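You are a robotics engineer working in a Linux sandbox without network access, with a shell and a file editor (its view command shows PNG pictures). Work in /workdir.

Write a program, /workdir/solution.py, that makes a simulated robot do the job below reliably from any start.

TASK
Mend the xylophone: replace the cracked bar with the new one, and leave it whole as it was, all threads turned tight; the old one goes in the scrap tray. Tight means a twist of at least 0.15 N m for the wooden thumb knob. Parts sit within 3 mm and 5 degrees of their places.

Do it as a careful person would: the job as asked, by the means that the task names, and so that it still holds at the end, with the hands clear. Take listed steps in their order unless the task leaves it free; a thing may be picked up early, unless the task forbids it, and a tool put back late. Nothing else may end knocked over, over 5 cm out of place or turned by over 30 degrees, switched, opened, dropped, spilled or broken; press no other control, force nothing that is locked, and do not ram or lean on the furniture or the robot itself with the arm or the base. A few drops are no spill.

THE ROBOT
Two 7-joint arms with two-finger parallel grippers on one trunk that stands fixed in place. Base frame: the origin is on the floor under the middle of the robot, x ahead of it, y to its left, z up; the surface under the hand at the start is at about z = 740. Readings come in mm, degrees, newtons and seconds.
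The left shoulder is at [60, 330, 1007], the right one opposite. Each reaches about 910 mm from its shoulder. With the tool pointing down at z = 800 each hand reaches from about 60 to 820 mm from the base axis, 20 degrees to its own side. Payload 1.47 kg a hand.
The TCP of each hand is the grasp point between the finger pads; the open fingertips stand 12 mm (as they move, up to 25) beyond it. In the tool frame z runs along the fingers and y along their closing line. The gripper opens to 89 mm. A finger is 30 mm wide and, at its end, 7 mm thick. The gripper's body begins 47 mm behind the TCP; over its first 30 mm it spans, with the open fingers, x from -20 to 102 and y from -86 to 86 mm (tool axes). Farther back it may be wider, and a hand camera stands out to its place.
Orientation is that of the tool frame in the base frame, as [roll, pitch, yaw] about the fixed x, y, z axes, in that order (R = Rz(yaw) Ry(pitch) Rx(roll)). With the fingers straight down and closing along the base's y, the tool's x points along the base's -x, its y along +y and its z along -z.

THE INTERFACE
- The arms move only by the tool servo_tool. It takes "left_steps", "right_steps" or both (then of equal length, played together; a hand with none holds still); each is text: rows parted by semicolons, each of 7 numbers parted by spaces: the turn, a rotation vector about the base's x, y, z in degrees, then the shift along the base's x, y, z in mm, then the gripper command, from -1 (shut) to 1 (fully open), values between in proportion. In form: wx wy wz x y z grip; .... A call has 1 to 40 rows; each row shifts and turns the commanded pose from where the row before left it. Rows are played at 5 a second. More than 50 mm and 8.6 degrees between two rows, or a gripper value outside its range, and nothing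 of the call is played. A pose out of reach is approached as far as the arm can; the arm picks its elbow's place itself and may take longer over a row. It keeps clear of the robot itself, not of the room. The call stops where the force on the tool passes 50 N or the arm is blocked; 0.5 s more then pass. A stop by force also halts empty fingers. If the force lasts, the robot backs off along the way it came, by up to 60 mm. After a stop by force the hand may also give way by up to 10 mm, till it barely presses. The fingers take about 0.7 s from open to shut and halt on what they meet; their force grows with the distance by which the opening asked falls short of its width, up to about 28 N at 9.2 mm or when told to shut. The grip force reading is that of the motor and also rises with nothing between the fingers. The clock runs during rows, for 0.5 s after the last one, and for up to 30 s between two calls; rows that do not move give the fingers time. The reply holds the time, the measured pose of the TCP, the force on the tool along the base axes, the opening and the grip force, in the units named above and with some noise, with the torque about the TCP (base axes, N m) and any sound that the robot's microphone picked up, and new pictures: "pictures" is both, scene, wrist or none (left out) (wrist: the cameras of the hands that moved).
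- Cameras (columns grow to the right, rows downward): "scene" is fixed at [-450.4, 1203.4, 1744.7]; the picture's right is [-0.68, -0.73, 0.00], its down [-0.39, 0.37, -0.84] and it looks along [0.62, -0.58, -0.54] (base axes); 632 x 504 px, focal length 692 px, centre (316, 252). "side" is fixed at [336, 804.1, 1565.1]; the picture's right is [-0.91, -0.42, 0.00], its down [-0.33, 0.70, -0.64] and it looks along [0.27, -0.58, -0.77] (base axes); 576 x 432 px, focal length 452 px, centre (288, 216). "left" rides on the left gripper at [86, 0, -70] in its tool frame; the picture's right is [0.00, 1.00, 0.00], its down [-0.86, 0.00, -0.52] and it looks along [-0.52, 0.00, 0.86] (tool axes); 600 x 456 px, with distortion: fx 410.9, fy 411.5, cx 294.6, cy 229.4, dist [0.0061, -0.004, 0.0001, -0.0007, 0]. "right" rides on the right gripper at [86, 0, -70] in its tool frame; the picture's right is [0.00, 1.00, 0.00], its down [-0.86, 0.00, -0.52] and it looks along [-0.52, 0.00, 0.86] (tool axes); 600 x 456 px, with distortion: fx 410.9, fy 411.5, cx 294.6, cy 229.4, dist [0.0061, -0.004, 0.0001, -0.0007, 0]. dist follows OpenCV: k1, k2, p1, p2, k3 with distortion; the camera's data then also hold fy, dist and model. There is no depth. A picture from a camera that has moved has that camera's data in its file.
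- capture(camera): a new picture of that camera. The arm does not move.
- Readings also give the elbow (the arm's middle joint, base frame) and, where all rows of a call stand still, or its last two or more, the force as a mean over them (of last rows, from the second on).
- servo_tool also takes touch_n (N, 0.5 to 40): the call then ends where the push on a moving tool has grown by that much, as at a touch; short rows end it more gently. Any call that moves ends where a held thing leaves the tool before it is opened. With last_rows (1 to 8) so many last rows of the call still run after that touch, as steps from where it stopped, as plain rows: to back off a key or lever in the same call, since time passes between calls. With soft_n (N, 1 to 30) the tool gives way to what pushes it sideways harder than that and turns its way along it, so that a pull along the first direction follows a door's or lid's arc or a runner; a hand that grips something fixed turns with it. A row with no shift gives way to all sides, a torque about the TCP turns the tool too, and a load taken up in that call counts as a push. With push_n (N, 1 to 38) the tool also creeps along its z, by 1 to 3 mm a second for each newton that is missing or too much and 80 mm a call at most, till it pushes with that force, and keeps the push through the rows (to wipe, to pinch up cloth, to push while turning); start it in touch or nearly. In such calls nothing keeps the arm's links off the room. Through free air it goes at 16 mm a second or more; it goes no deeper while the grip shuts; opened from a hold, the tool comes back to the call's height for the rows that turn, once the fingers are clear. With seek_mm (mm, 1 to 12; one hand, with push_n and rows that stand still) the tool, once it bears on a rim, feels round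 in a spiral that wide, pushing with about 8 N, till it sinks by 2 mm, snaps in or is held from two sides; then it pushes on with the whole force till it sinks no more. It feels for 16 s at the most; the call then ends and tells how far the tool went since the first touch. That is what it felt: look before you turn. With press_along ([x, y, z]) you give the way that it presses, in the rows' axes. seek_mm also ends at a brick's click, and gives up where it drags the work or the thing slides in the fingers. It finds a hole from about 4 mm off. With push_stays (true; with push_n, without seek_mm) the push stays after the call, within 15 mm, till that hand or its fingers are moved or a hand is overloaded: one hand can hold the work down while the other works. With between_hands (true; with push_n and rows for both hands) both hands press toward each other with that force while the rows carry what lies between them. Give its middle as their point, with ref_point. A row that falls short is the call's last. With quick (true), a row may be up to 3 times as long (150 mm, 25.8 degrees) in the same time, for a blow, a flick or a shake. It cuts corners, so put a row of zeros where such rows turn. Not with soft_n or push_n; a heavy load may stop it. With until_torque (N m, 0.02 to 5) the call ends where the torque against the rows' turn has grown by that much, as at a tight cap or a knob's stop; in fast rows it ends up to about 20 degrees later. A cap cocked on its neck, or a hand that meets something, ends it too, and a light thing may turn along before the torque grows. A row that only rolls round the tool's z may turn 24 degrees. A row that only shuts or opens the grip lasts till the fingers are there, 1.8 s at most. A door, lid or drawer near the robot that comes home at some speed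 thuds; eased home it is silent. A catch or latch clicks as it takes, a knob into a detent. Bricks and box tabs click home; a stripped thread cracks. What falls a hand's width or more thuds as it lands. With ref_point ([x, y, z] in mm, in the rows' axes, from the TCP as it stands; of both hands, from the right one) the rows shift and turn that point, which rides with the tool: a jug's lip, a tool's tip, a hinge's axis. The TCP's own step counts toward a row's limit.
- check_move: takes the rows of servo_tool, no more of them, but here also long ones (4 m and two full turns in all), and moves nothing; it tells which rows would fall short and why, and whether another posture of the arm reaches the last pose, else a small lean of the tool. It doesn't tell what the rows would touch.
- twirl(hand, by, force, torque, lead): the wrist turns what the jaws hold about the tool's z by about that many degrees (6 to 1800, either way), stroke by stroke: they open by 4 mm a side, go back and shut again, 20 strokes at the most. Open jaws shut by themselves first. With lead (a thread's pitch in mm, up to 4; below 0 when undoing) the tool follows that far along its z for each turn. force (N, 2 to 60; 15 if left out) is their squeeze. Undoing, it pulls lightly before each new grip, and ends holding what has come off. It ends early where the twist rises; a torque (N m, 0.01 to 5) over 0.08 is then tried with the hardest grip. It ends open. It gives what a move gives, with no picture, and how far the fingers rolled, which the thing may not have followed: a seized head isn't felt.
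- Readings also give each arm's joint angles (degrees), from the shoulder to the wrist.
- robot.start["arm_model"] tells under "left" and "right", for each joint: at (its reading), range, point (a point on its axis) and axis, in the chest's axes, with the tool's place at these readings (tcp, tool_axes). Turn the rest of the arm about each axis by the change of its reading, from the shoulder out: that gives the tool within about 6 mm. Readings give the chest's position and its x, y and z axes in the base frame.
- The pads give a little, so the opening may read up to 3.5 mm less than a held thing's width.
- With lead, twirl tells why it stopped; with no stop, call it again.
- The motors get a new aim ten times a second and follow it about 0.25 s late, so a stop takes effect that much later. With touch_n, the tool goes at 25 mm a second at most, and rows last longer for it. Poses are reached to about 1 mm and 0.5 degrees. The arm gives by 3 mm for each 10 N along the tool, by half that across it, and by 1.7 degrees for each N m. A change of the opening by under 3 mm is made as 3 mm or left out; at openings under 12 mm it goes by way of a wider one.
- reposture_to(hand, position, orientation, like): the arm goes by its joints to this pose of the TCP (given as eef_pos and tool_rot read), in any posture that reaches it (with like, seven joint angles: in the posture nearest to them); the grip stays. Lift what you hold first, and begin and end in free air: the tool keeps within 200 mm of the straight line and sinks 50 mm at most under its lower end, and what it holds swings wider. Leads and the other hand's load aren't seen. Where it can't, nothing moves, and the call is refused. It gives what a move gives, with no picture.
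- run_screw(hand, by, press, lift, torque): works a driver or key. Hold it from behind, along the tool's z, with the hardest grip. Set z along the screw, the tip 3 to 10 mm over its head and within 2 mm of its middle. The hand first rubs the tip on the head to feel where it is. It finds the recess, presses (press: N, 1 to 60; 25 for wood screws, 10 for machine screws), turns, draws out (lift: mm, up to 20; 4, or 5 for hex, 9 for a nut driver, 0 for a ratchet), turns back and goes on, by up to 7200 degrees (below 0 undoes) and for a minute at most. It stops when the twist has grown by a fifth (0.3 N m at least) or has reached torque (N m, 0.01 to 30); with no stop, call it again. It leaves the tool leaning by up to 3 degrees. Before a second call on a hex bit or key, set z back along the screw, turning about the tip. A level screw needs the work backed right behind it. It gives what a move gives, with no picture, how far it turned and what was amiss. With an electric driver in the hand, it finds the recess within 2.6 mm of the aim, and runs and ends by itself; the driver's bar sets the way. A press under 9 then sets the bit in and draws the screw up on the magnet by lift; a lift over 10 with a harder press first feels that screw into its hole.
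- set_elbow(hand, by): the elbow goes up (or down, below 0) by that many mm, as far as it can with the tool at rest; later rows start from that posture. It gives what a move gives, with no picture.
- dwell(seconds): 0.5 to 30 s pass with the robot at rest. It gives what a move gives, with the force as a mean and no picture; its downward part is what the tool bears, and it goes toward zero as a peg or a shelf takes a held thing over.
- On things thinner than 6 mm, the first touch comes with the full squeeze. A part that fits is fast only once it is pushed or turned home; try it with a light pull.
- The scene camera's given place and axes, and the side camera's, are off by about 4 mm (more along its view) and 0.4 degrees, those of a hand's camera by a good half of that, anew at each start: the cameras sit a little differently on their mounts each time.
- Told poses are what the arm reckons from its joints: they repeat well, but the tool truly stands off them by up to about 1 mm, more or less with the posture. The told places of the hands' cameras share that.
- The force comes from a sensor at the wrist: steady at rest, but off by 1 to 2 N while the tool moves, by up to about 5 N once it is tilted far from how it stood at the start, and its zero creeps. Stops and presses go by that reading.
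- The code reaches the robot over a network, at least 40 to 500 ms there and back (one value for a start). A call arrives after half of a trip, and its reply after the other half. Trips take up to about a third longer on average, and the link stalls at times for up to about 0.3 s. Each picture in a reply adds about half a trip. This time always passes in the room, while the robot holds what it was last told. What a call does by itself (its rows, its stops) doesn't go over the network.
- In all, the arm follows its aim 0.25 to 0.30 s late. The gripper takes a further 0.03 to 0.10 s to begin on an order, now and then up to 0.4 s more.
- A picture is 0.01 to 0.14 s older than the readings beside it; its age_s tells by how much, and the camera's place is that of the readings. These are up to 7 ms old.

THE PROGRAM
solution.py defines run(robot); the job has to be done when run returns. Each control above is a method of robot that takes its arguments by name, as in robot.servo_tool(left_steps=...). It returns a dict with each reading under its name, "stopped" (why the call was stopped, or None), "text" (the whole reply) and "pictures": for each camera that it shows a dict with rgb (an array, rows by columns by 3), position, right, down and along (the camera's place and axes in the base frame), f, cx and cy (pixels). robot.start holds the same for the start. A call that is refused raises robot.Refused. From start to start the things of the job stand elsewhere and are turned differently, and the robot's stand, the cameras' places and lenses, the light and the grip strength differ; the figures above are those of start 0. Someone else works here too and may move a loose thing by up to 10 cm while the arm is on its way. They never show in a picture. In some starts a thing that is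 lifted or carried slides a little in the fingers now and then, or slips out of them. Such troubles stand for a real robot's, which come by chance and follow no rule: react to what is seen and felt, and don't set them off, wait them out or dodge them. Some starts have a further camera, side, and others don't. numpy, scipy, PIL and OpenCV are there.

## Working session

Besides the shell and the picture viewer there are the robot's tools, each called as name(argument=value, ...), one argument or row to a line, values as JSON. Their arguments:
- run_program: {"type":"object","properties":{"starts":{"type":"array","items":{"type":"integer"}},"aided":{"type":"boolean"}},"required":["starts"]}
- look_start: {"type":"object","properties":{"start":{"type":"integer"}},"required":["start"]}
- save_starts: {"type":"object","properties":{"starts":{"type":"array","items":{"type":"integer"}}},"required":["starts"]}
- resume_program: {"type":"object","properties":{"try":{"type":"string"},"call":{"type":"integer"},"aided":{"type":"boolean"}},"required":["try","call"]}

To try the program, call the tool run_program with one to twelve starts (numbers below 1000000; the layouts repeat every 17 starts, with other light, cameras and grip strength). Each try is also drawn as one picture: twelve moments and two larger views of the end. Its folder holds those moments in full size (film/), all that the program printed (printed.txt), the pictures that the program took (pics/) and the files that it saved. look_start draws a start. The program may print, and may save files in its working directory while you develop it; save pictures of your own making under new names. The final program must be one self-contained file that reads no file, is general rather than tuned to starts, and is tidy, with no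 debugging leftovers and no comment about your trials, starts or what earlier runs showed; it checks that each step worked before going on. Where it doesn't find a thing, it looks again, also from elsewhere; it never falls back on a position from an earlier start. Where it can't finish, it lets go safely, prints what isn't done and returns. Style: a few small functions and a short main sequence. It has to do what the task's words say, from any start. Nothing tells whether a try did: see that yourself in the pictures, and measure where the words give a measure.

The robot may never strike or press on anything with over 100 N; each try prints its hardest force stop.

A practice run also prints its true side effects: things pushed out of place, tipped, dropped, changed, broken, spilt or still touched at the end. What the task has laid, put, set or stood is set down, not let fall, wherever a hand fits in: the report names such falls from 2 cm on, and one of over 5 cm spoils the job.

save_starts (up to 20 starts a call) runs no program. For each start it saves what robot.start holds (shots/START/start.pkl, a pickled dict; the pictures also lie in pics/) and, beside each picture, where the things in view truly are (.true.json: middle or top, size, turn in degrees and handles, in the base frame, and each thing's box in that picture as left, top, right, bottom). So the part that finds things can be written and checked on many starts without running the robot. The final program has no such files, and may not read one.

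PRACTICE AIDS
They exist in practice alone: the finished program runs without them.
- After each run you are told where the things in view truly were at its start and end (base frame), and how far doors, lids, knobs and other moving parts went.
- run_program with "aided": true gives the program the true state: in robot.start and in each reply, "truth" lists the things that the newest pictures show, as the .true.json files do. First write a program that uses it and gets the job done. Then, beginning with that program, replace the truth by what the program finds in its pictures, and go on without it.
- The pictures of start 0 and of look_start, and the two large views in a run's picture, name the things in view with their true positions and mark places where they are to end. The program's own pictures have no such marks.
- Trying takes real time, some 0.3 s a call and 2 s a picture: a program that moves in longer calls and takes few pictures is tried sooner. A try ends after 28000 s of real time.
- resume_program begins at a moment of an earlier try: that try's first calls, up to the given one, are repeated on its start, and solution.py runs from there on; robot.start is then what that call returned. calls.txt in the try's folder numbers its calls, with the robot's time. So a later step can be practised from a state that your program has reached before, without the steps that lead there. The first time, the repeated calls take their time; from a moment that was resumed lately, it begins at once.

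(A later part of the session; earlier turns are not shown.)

```bash
cd /workdir; python3 -c "
import pickle, json, numpy as np
from PIL import Image
for i in range(17):
    s=pickle.load(open(f'shots/{i}/start.pkl','rb'))
    print('==',i, 'L',s['left_eef_pos'],s['left_tool_rot'],'R',s['right_eef_pos'],s['right_tool_rot'], 'chest',s['chest position'], list(s['pictures']), s['pictures']['scene']['position'])
    th={}
    import glob
    for f in glob.glob(f'shots/{i}/pics/*.true.json'):
        for t in json.load(open(f))['things']:
            th[(t['name'],tuple(t['centre']))]=t
    for k,t in sorted(th.items()):
        if 'knob' in k[0]: continue
        print('   ',t['name'],t['centre'],t['size'],t['yaw'],t['foot_top_z'])
    print('    knobs',[t['centre'][:2] for k,t in sorted(th.items()) if 'knob' in k[0]], set(tuple(t['size']) for k,t in th.items() if 'knob' in k[0]))
"

```

```text
== 0 L [416.0, 443.1, 1077.2] [-180.0, 0.0, -179.9] R [495.8, 7.6, 996.3] [180.0, 0.1, -180.0] chest [-0.2, 0.2, 1006.8] ['scene', 'right', 'left', 'side'] [-450.4 1203.4 1744.7]
    blue bar [641.0, 147.0, 776.0] [34.0, 128.0, 12.0] -90.0 [770.0, 782.0]
    new bar [647.0, 558.0, 758.0] [34.0, 139.0, 12.0] -98.0 [752.0, 764.0]
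    orange bar [641.0, 309.0, 776.0] [34.0, 161.0, 12.0] -90.0 [770.0, 782.0]
    red bar [641.0, 363.0, 776.0] [34.0, 172.0, 12.0] -90.0 [770.0, 782.0]
    toy xylophone [641.0, 255.0, 765.0] [290.0, 135.0, 50.0] -90.0 [740.0, 790.0]
    yellow bar [641.0, 255.0, 776.0] [34.0, 150.0, 12.0] -90.0 [770.0, 782.0]
    knobs [[591.0, 363.0], [594.0, 309.0], [597.0, 255.0], [600.0, 201.0], [603.0, 147.0], [678.0, 147.0], [681.0, 201.0], [684.0, 255.0], [687.0, 309.0], [690.0, 363.0]] {(25.0, 25.0, 17.0)}
== 1 L [431.8, 166.6, 995.0] [180.0, 0.0, 179.8] R [420.7, -191.8, 1038.1] [-180.0, 0.0, 180.0] chest [-0.1, 0.1, 1007.0] ['scene', 'right', 'left', 'side'] [ 458.5  708.9 1488.8]
    blue bar [676.0, -30.0, 776.0] [34.0, 128.0, 12.0] -90.0 [770.0, 782.0]
    new bar [668.0, 365.0, 758.0] [34.0, 139.0, 12.0] -100.0 [752.0, 764.0]
    orange bar [676.0, 132.0, 776.0] [34.0, 161.0, 12.0] -90.0 [770.0, 782.0]
    red bar [676.0, 186.0, 776.0] [34.0, 172.0, 12.0] -90.0 [770.0, 782.0]
    toy xylophone [676.0, 78.0, 765.0] [290.0, 135.0, 50.0] -90.0 [740.0, 790.0]
    yellow bar [676.0, 78.0, 776.0] [34.0, 150.0, 12.0] -90.0 [770.0, 782.0]
    knobs [[626.0, 186.0], [629.0, 132.0], [632.0, 78.0], [636.0, 24.0], [639.0, -30.0], [713.0, -30.0], [716.0, 24.0], [719.0, 78.0], [723.0, 132.0], [726.0, 186.0]] {(25.0, 25.0, 17.0)}
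== 2 L [437.8, 149.7, 1007.1] [-180.0, 0.0, -179.9] R [409.5, -215.7, 1091.1] [-180.0, 0.0, 180.0] chest [0.1, 0.0, 1007.1] ['scene', 'right', 'left', 'side'] [ 289.3 -751.5 1442.3]
    blue bar [605.0, -101.0, 776.0] [34.0, 128.0, 12.0] -90.0 [770.0, 782.0]
    new bar [602.0, 309.0, 758.0] [34.0, 139.0, 12.0] -101.0 [752.0, 764.0]
    orange bar [605.0, 61.0, 776.0] [34.0, 161.0, 12.0] -90.0 [770.0, 782.0]
    red bar [605.0, 115.0, 776.0] [34.0, 172.0, 12.0] -90.0 [770.0, 782.0]
    toy xylophone [605.0, 7.0, 765.0] [290.0, 135.0, 50.0] -90.0 [740.0, 790.0]
    yellow bar [605.0, 7.0, 776.0] [34.0, 150.0, 12.0] -90.0 [770.0, 782.0]
    knobs [[555.0, 115.0], [559.0, 61.0], [562.0, 7.0], [565.0, -47.0], [568.0, -101.0], [643.0, -101.0], [646.0, -47.0], [649.0, 7.0], [652.0, 61.0], [655.0, 115.0]] {(25.0, 25.0, 17.0)}
== 3 L [418.0, 199.0, 1077.6] [180.0, 0.0, 180.0] R [448.3, -113.4, 989.9] [180.0, 0.0, -179.9] chest [0.1, 0.0, 1007.1] ['scene', 'right', 'left', 'side'] [ 382.3 -672.4 1431.9]
    blue bar [623.0, 10.0, 776.0] [34.0, 128.0, 12.0] -98.0 [770.0, 782.0]
    new bar [640.0, 405.0, 758.0] [34.0, 139.0, 12.0] -94.0 [752.0, 764.0]
    orange bar [645.0, 171.0, 776.0] [34.0, 161.0, 12.0] -98.0 [770.0, 782.0]
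    red bar [652.0, 224.0, 776.0] [34.0, 172.0, 12.0] -98.0 [770.0, 782.0]
    toy xylophone [638.0, 117.0, 765.0] [290.0, 135.0, 50.0] -98.0 [740.0, 790.0]
    yellow bar [638.0, 117.0, 776.0] [34.0, 150.0, 12.0] -98.0 [770.0, 782.0]
    knobs [[586.0, 15.0], [590.0, 69.0], [594.0, 123.0], [599.0, 177.0], [603.0, 231.0], [660.0, 5.0], [670.0, 58.0], [681.0, 111.0], [691.0, 164.0], [701.0, 217.0]] {(25.0, 25.0, 17.0)}
== 4 L [475.5, 229.4, 998.1] [180.0, 0.0, -180.0] R [379.9, -93.8, 1089.1] [-179.9, -0.1, 180.0] chest [0.0, -0.0, 1007.0] ['scene', 'right', 'left', 'side'] [ 135.7 -592.9 1441.3]
    blue bar [570.0, 5.0, 776.0] [34.0, 128.0, 12.0] -90.0 [770.0, 782.0]
    new bar [576.0, 410.0, 758.0] [34.0, 139.0, 12.0] -98.0 [752.0, 764.0]
    orange bar [570.0, 167.0, 776.0] [34.0, 161.0, 12.0] -90.0 [770.0, 782.0]
    red bar [570.0, 221.0, 776.0] [34.0, 172.0, 12.0] -90.0 [770.0, 782.0]
    toy xylophone [570.0, 113.0, 765.0] [290.0, 135.0, 50.0] -90.0 [740.0, 790.0]
    yellow bar [570.0, 113.0, 776.0] [34.0, 150.0, 12.0] -90.0 [770.0, 782.0]
    knobs [[520.0, 221.0], [523.0, 167.0], [526.0, 113.0], [530.0, 59.0], [533.0, 5.0], [607.0, 5.0], [610.0, 59.0], [613.0, 113.0], [617.0, 167.0], [620.0, 221.0]] {(25.0, 25.0, 17.0)}
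== 5 L [453.8, 281.2, 1001.9] [-179.9, 0.1, -179.9] R [440.3, -142.7, 1038.6] [-180.0, 0.0, 180.0] chest [-0.0, -0.2, 1007.0] ['scene', 'right', 'left', 'side'] [1425.9 -138.8 1857.3]
    blue bar [641.0, 5.0, 776.0] [34.0, 128.0, 12.0] -90.0 [770.0, 782.0]
    new bar [630.0, 398.0, 758.0] [34.0, 139.0, 12.0] -92.0 [752.0, 764.0]
    orange bar [641.0, 167.0, 776.0] [34.0, 161.0, 12.0] -90.0 [770.0, 782.0]
    red bar [641.0, 221.0, 776.0] [34.0, 172.0, 12.0] -90.0 [770.0, 782.0]
    toy xylophone [641.0, 113.0, 765.0] [290.0, 135.0, 50.0] -90.0 [740.0, 790.0]
    yellow bar [641.0, 113.0, 776.0] [34.0, 150.0, 12.0] -90.0 [770.0, 782.0]
    knobs [[591.0, 221.0], [594.0, 167.0], [597.0, 113.0], [600.0, 59.0], [603.0, 5.0], [678.0, 5.0], [681.0, 59.0], [684.0, 113.0], [687.0, 167.0], [690.0, 221.0]] {(25.0, 25.0, 17.0)}
== 6 L [404.2, 225.8, 1086.1] [-180.0, 0.0, 180.0] R [442.6, -136.5, 1063.4] [180.0, 0.0, 180.0] chest [0.1, 0.1, 1007.0] ['scene', 'right', 'left', 'side'] [ 395.4  809.8 1451.2]
    blue bar [676.0, 40.0, 776.0] [34.0, 128.0, 12.0] -90.0 [770.0, 782.0]
    new bar [672.0, 450.0, 758.0] [34.0, 139.0, 12.0] -83.0 [752.0, 764.0]
    orange bar [676.0, 202.0, 776.0] [34.0, 161.0, 12.0] -90.0 [770.0, 782.0]
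    red bar [676.0, 256.0, 776.0] [34.0, 172.0, 12.0] -90.0 [770.0, 782.0]
    toy xylophone [676.0, 148.0, 765.0] [290.0, 135.0, 50.0] -90.0 [740.0, 790.0]
    yellow bar [676.0, 148.0, 776.0] [34.0, 150.0, 12.0] -90.0 [770.0, 782.0]
    knobs [[626.0, 256.0], [629.0, 202.0], [632.0, 148.0], [636.0, 94.0], [639.0, 40.0], [713.0, 40.0], [716.0, 94.0], [719.0, 148.0], [723.0, 202.0], [726.0, 256.0]] {(25.0, 25.0, 17.0)}
== 7 L [406.4, 221.6, 1058.3] [-179.9, 0.0, -179.9] R [414.3, -204.7, 1044.3] [179.9, 0.0, -179.8] chest [-0.0, -0.1, 1007.1] ['scene', 'right', 'left', 'side'] [ 405.   670.1 1483.6]
    blue bar [641.0, -65.0, 776.0] [34.0, 128.0, 12.0] -90.0 [770.0, 782.0]
    new bar [611.0, 332.0, 758.0] [34.0, 139.0, 12.0] -74.0 [752.0, 764.0]
    orange bar [641.0, 97.0, 776.0] [34.0, 161.0, 12.0] -90.0 [770.0, 782.0]
    red bar [641.0, 151.0, 776.0] [34.0, 172.0, 12.0] -90.0 [770.0, 782.0]
    toy xylophone [641.0, 43.0, 765.0] [290.0, 135.0, 50.0] -90.0 [740.0, 790.0]
    yellow bar [641.0, 43.0, 776.0] [34.0, 150.0, 12.0] -90.0 [770.0, 782.0]
    knobs [[591.0, 151.0], [594.0, 97.0], [597.0, 43.0], [600.0, -11.0], [603.0, -65.0], [678.0, -65.0], [681.0, -11.0], [684.0, 43.0], [687.0, 97.0], [690.0, 151.0]] {(25.0, 25.0, 17.0)}
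== 8 L [515.9, 392.0, 1043.2] [-180.0, 0.0, 180.0] R [386.4, -63.1, 1073.9] [180.0, 0.0, 179.9] chest [-0.0, 0.0, 1007.1] ['scene', 'right', 'left', 'side'] [ 131.9 1540.5 1777.6]
    blue bar [641.0, 147.0, 776.0] [34.0, 128.0, 12.0] -90.0 [770.0, 782.0]
    new bar [619.0, 545.0, 758.0] [34.0, 139.0, 12.0] -108.0 [752.0, 764.0]
    orange bar [641.0, 309.0, 776.0] [34.0, 161.0, 12.0] -90.0 [770.0, 782.0]
    red bar [641.0, 363.0, 776.0] [34.0, 172.0, 12.0] -90.0 [770.0, 782.0]
    toy xylophone [641.0, 255.0, 765.0] [290.0, 135.0, 50.0] -90.0 [740.0, 790.0]
    yellow bar [641.0, 255.0, 776.0] [34.0, 150.0, 12.0] -90.0 [770.0, 782.0]
    knobs [[591.0, 363.0], [594.0, 309.0], [597.0, 255.0], [600.0, 201.0], [603.0, 147.0], [678.0, 147.0], [681.0, 201.0], [684.0, 255.0], [687.0, 309.0], [690.0, 363.0]] {(25.0, 25.0, 17.0)}
== 9 L [355.6, 164.7, 1093.3] [-179.9, 0.1, -179.9] R [434.1, -159.8, 1013.5] [-180.0, 0.0, 180.0] chest [-0.1, -0.0, 1007.0] ['scene', 'right', 'left', 'side'] [ 224.6  683.4 1451.6]
    blue bar [641.0, 5.0, 776.0] [34.0, 128.0, 12.0] -90.0 [770.0, 782.0]
    new bar [636.0, 413.0, 758.0] [34.0, 139.0, 12.0] -62.0 [752.0, 764.0]
    orange bar [641.0, 167.0, 776.0] [34.0, 161.0, 12.0] -90.0 [770.0, 782.0]
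    red bar [641.0, 221.0, 776.0] [34.0, 172.0, 12.0] -90.0 [770.0, 782.0]
    toy xylophone [641.0, 113.0, 765.0] [290.0, 135.0, 50.0] -90.0 [740.0, 790.0]
    yellow bar [641.0, 113.0, 776.0] [34.0, 150.0, 12.0] -90.0 [770.0, 782.0]
    knobs [[591.0, 221.0], [594.0, 167.0], [597.0, 113.0], [600.0, 59.0], [603.0, 5.0], [678.0, 5.0], [681.0, 59.0], [684.0, 113.0], [687.0, 167.0], [690.0, 221.0]] {(25.0, 25.0, 17.0)}
== 10 L [422.2, 190.6, 1046.8] [179.9, 0.0, 180.0] R [443.7, -129.8, 1044.5] [-180.0, 0.1, -179.7] chest [0.1, -0.1, 1007.0] ['scene', 'right', 'left', 'side'] [ -100.4 -1230.1  1757. ]
    blue bar [676.0, -30.0, 776.0] [34.0, 128.0, 12.0] -90.0 [770.0, 782.0]
    new bar [679.0, 379.0, 758.0] [34.0, 139.0, 12.0] -87.0 [752.0, 764.0]
    orange bar [676.0, 132.0, 776.0] [34.0, 161.0, 12.0] -90.0 [770.0, 782.0]
    red bar [676.0, 186.0, 776.0] [34.0, 172.0, 12.0] -90.0 [770.0, 782.0]
    toy xylophone [676.0, 78.0, 765.0] [290.0, 135.0, 50.0] -90.0 [740.0, 790.0]
    yellow bar [676.0, 78.0, 776.0] [34.0, 150.0, 12.0] -90.0 [770.0, 782.0]
    knobs [[626.0, 186.0], [629.0, 132.0], [632.0, 78.0], [636.0, 24.0], [639.0, -30.0], [713.0, -30.0], [716.0, 24.0], [719.0, 78.0], [723.0, 132.0], [726.0, 186.0]] {(25.0, 25.0, 17.0)}
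== 11 L [391.2, 248.0, 1081.7] [-179.9, 0.1, 180.0] R [422.5, -188.9, 1079.8] [179.9, 0.0, 180.0] chest [0.0, 0.0, 1007.1] ['scene', 'right', 'left', 'side'] [ 218.7  744.3 1401.2]
    blue bar [535.0, -30.0, 776.0] [34.0, 128.0, 12.0] -90.0 [770.0, 782.0]
    new bar [526.0, 366.0, 758.0] [34.0, 139.0, 12.0] -82.0 [752.0, 764.0]
    orange bar [535.0, 132.0, 776.0] [34.0, 161.0, 12.0] -90.0 [770.0, 782.0]
    red bar [535.0, 186.0, 776.0] [34.0, 172.0, 12.0] -90.0 [770.0, 782.0]
    toy xylophone [535.0, 78.0, 765.0] [290.0, 135.0, 50.0] -90.0 [740.0, 790.0]
    yellow bar [535.0, 78.0, 776.0] [34.0, 150.0, 12.0] -90.0 [770.0, 782.0]
    knobs [[485.0, 186.0], [488.0, 132.0], [491.0, 78.0], [494.0, 24.0], [497.0, -30.0], [572.0, -30.0], [575.0, 24.0], [578.0, 78.0], [581.0, 132.0], [584.0, 186.0]] {(25.0, 25.0, 17.0)}
== 12 L [402.2, 229.7, 1092.3] [-180.0, 0.0, -179.9] R [387.0, -59.3, 1050.1] [-179.9, -0.1, 179.9] chest [0.0, 0.0, 1007.1] ['scene', 'right', 'left', 'side'] [  52.4  846.4 1789.1]
    blue bar [605.0, 41.0, 776.0] [34.0, 128.0, 12.0] -90.0 [770.0, 782.0]
    new bar [610.0, 435.0, 758.0] [34.0, 139.0, 12.0] -83.0 [752.0, 764.0]
    orange bar [605.0, 203.0, 776.0] [34.0, 161.0, 12.0] -90.0 [770.0, 782.0]
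    red bar [605.0, 257.0, 776.0] [34.0, 172.0, 12.0] -90.0 [770.0, 782.0]
    toy xylophone [605.0, 149.0, 765.0] [290.0, 135.0, 50.0] -90.0 [740.0, 790.0]
    yellow bar [605.0, 149.0, 776.0] [34.0, 150.0, 12.0] -90.0 [770.0, 782.0]
    knobs [[555.0, 257.0], [559.0, 203.0], [562.0, 149.0], [565.0, 95.0], [568.0, 41.0], [643.0, 41.0], [646.0, 95.0], [649.0, 149.0], [652.0, 203.0], [655.0, 257.0]] {(25.0, 25.0, 17.0)}
== 13 L [465.2, 263.0, 1019.0] [179.6, 0.1, 179.9] R [453.1, -96.7, 1009.1] [179.9, 0.1, -180.0] chest [-0.1, -0.0, 1006.9] ['scene', 'right', 'left', 'side'] [  56.3 1378.  1819.1]
    blue bar [711.0, 76.0, 776.0] [34.0, 128.0, 12.0] -90.0 [770.0, 782.0]
    new bar [710.0, 469.0, 758.0] [34.0, 139.0, 12.0] -100.0 [752.0, 764.0]
    orange bar [711.0, 238.0, 776.0] [34.0, 161.0, 12.0] -90.0 [770.0, 782.0]
    red bar [711.0, 292.0, 776.0] [34.0, 172.0, 12.0] -90.0 [770.0, 782.0]
    toy xylophone [711.0, 184.0, 765.0] [290.0, 135.0, 50.0] -90.0 [740.0, 790.0]
    yellow bar [711.0, 184.0, 776.0] [34.0, 150.0, 12.0] -90.0 [770.0, 782.0]
    knobs [[662.0, 292.0], [665.0, 238.0], [668.0, 184.0], [671.0, 130.0], [674.0, 76.0], [749.0, 76.0], [752.0, 130.0], [755.0, 184.0], [758.0, 238.0], [761.0, 292.0]] {(25.0, 25.0, 17.0)}
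== 14 L [423.8, 185.6, 1044.1] [-180.0, -0.1, -180.0] R [379.5, -97.1, 1075.6] [180.0, 0.0, -180.0] chest [-0.0, -0.0, 1007.1] ['scene', 'right', 'left', 'side'] [ 142.2 -592.3 1512. ]
    blue bar [535.0, -30.0, 776.0] [34.0, 128.0, 12.0] -90.0 [770.0, 782.0]
    new bar [531.0, 380.0, 758.0] [34.0, 139.0, 12.0] -74.0 [752.0, 764.0]
    orange bar [535.0, 132.0, 776.0] [34.0, 161.0, 12.0] -90.0 [770.0, 782.0]
    red bar [535.0, 186.0, 776.0] [34.0, 172.0, 12.0] -90.0 [770.0, 782.0]
    toy xylophone [535.0, 78.0, 765.0] [290.0, 135.0, 50.0] -90.0 [740.0, 790.0]
    yellow bar [535.0, 78.0, 776.0] [34.0, 150.0, 12.0] -90.0 [770.0, 782.0]
    knobs [[485.0, 186.0], [488.0, 132.0], [491.0, 78.0], [494.0, 24.0], [497.0, -30.0], [572.0, -30.0], [575.0, 24.0], [578.0, 78.0], [581.0, 132.0], [584.0, 186.0]] {(25.0, 25.0, 17.0)}
== 15 L [416.7, 200.5, 1073.1] [-180.0, 0.0, 180.0] R [429.4, -173.0, 1022.5] [-180.0, 0.0, 180.0] chest [0.2, 0.0, 1006.9] ['scene', 'right', 'left', 'side'] [ 400.7  567.3 1603.6]
    blue bar [641.0, -65.0, 776.0] [34.0, 128.0, 12.0] -90.0 [770.0, 782.0]
    new bar [626.0, 341.0, 758.0] [34.0, 139.0, 12.0] -106.0 [752.0, 764.0]
    orange bar [641.0, 97.0, 776.0] [34.0, 161.0, 12.0] -90.0 [770.0, 782.0]
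    red bar [641.0, 151.0, 776.0] [34.0, 172.0, 12.0] -90.0 [770.0, 782.0]
    toy xylophone [641.0, 43.0, 765.0] [290.0, 135.0, 50.0] -90.0 [740.0, 790.0]
    yellow bar [641.0, 43.0, 776.0] [34.0, 150.0, 12.0] -90.0 [770.0, 782.0]
    knobs [[591.0, 151.0], [594.0, 97.0], [597.0, 43.0], [600.0, -11.0], [603.0, -65.0], [678.0, -65.0], [681.0, -11.0], [684.0, 43.0], [687.0, 97.0], [690.0, 151.0]] {(25.0, 25.0, 17.0)}
== 16 L [456.5, 276.9, 999.5] [-179.9, 0.1, -179.9] R [433.9, -160.1, 996.7] [180.0, 0.0, -179.9] chest [-0.0, 0.0, 1006.9] ['scene', 'right', 'left', 'side'] [ 371.5 -644.9 1464.8]
    blue bar [641.0, 5.0, 776.0] [34.0, 128.0, 12.0] -90.0 [770.0, 782.0]
    new bar [621.0, 404.0, 758.0] [34.0, 139.0, 12.0] -85.0 [752.0, 764.0]
    orange bar [641.0, 167.0, 776.0] [34.0, 161.0, 12.0] -90.0 [770.0, 782.0]
    red bar [641.0, 221.0, 776.0] [34.0, 172.0, 12.0] -90.0 [770.0, 782.0]
    toy xylophone [641.0, 113.0, 765.0] [290.0, 135.0, 50.0] -90.0 [740.0, 790.0]
    yellow bar [641.0, 113.0, 776.0] [34.0, 150.0, 12.0] -90.0 [770.0, 782.0]
    knobs [[591.0, 221.0], [594.0, 167.0], [597.0, 113.0], [600.0, 59.0], [603.0, 5.0], [678.0, 5.0], [681.0, 59.0], [684.0, 113.0], [687.0, 167.0], [690.0, 221.0]] {(25.0, 25.0, 17.0)}
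```

```bash
cd /workdir; mkdir -p dev; python3 -c "
import pickle, numpy as np, cv2
for cam in ('scene','left','right'):
  for part,rng in enumerate([range(0,9),range(9,17)]):
    ims=[]
    for i in rng:
        s=pickle.load(open(f'shots/{i}/start.pkl','rb'))
        im=cv2.resize(s['pictures'][cam]['rgb'],(600,456))[:,:,::-1].copy()
        cv2.putText(im,str(i),(10,30),0,1,(0,0,255),2)
        ims.append(im)
    while len(ims)<9: ims.append(np.zeros_like(ims[0]))
    cv2.imwrite(f'dev/m_{cam}_{part}.jpg',np.vstack([np.hstack(ims[r*3:r*3+3]) for r in range(3)]))
"

```

```text
(no output)
```

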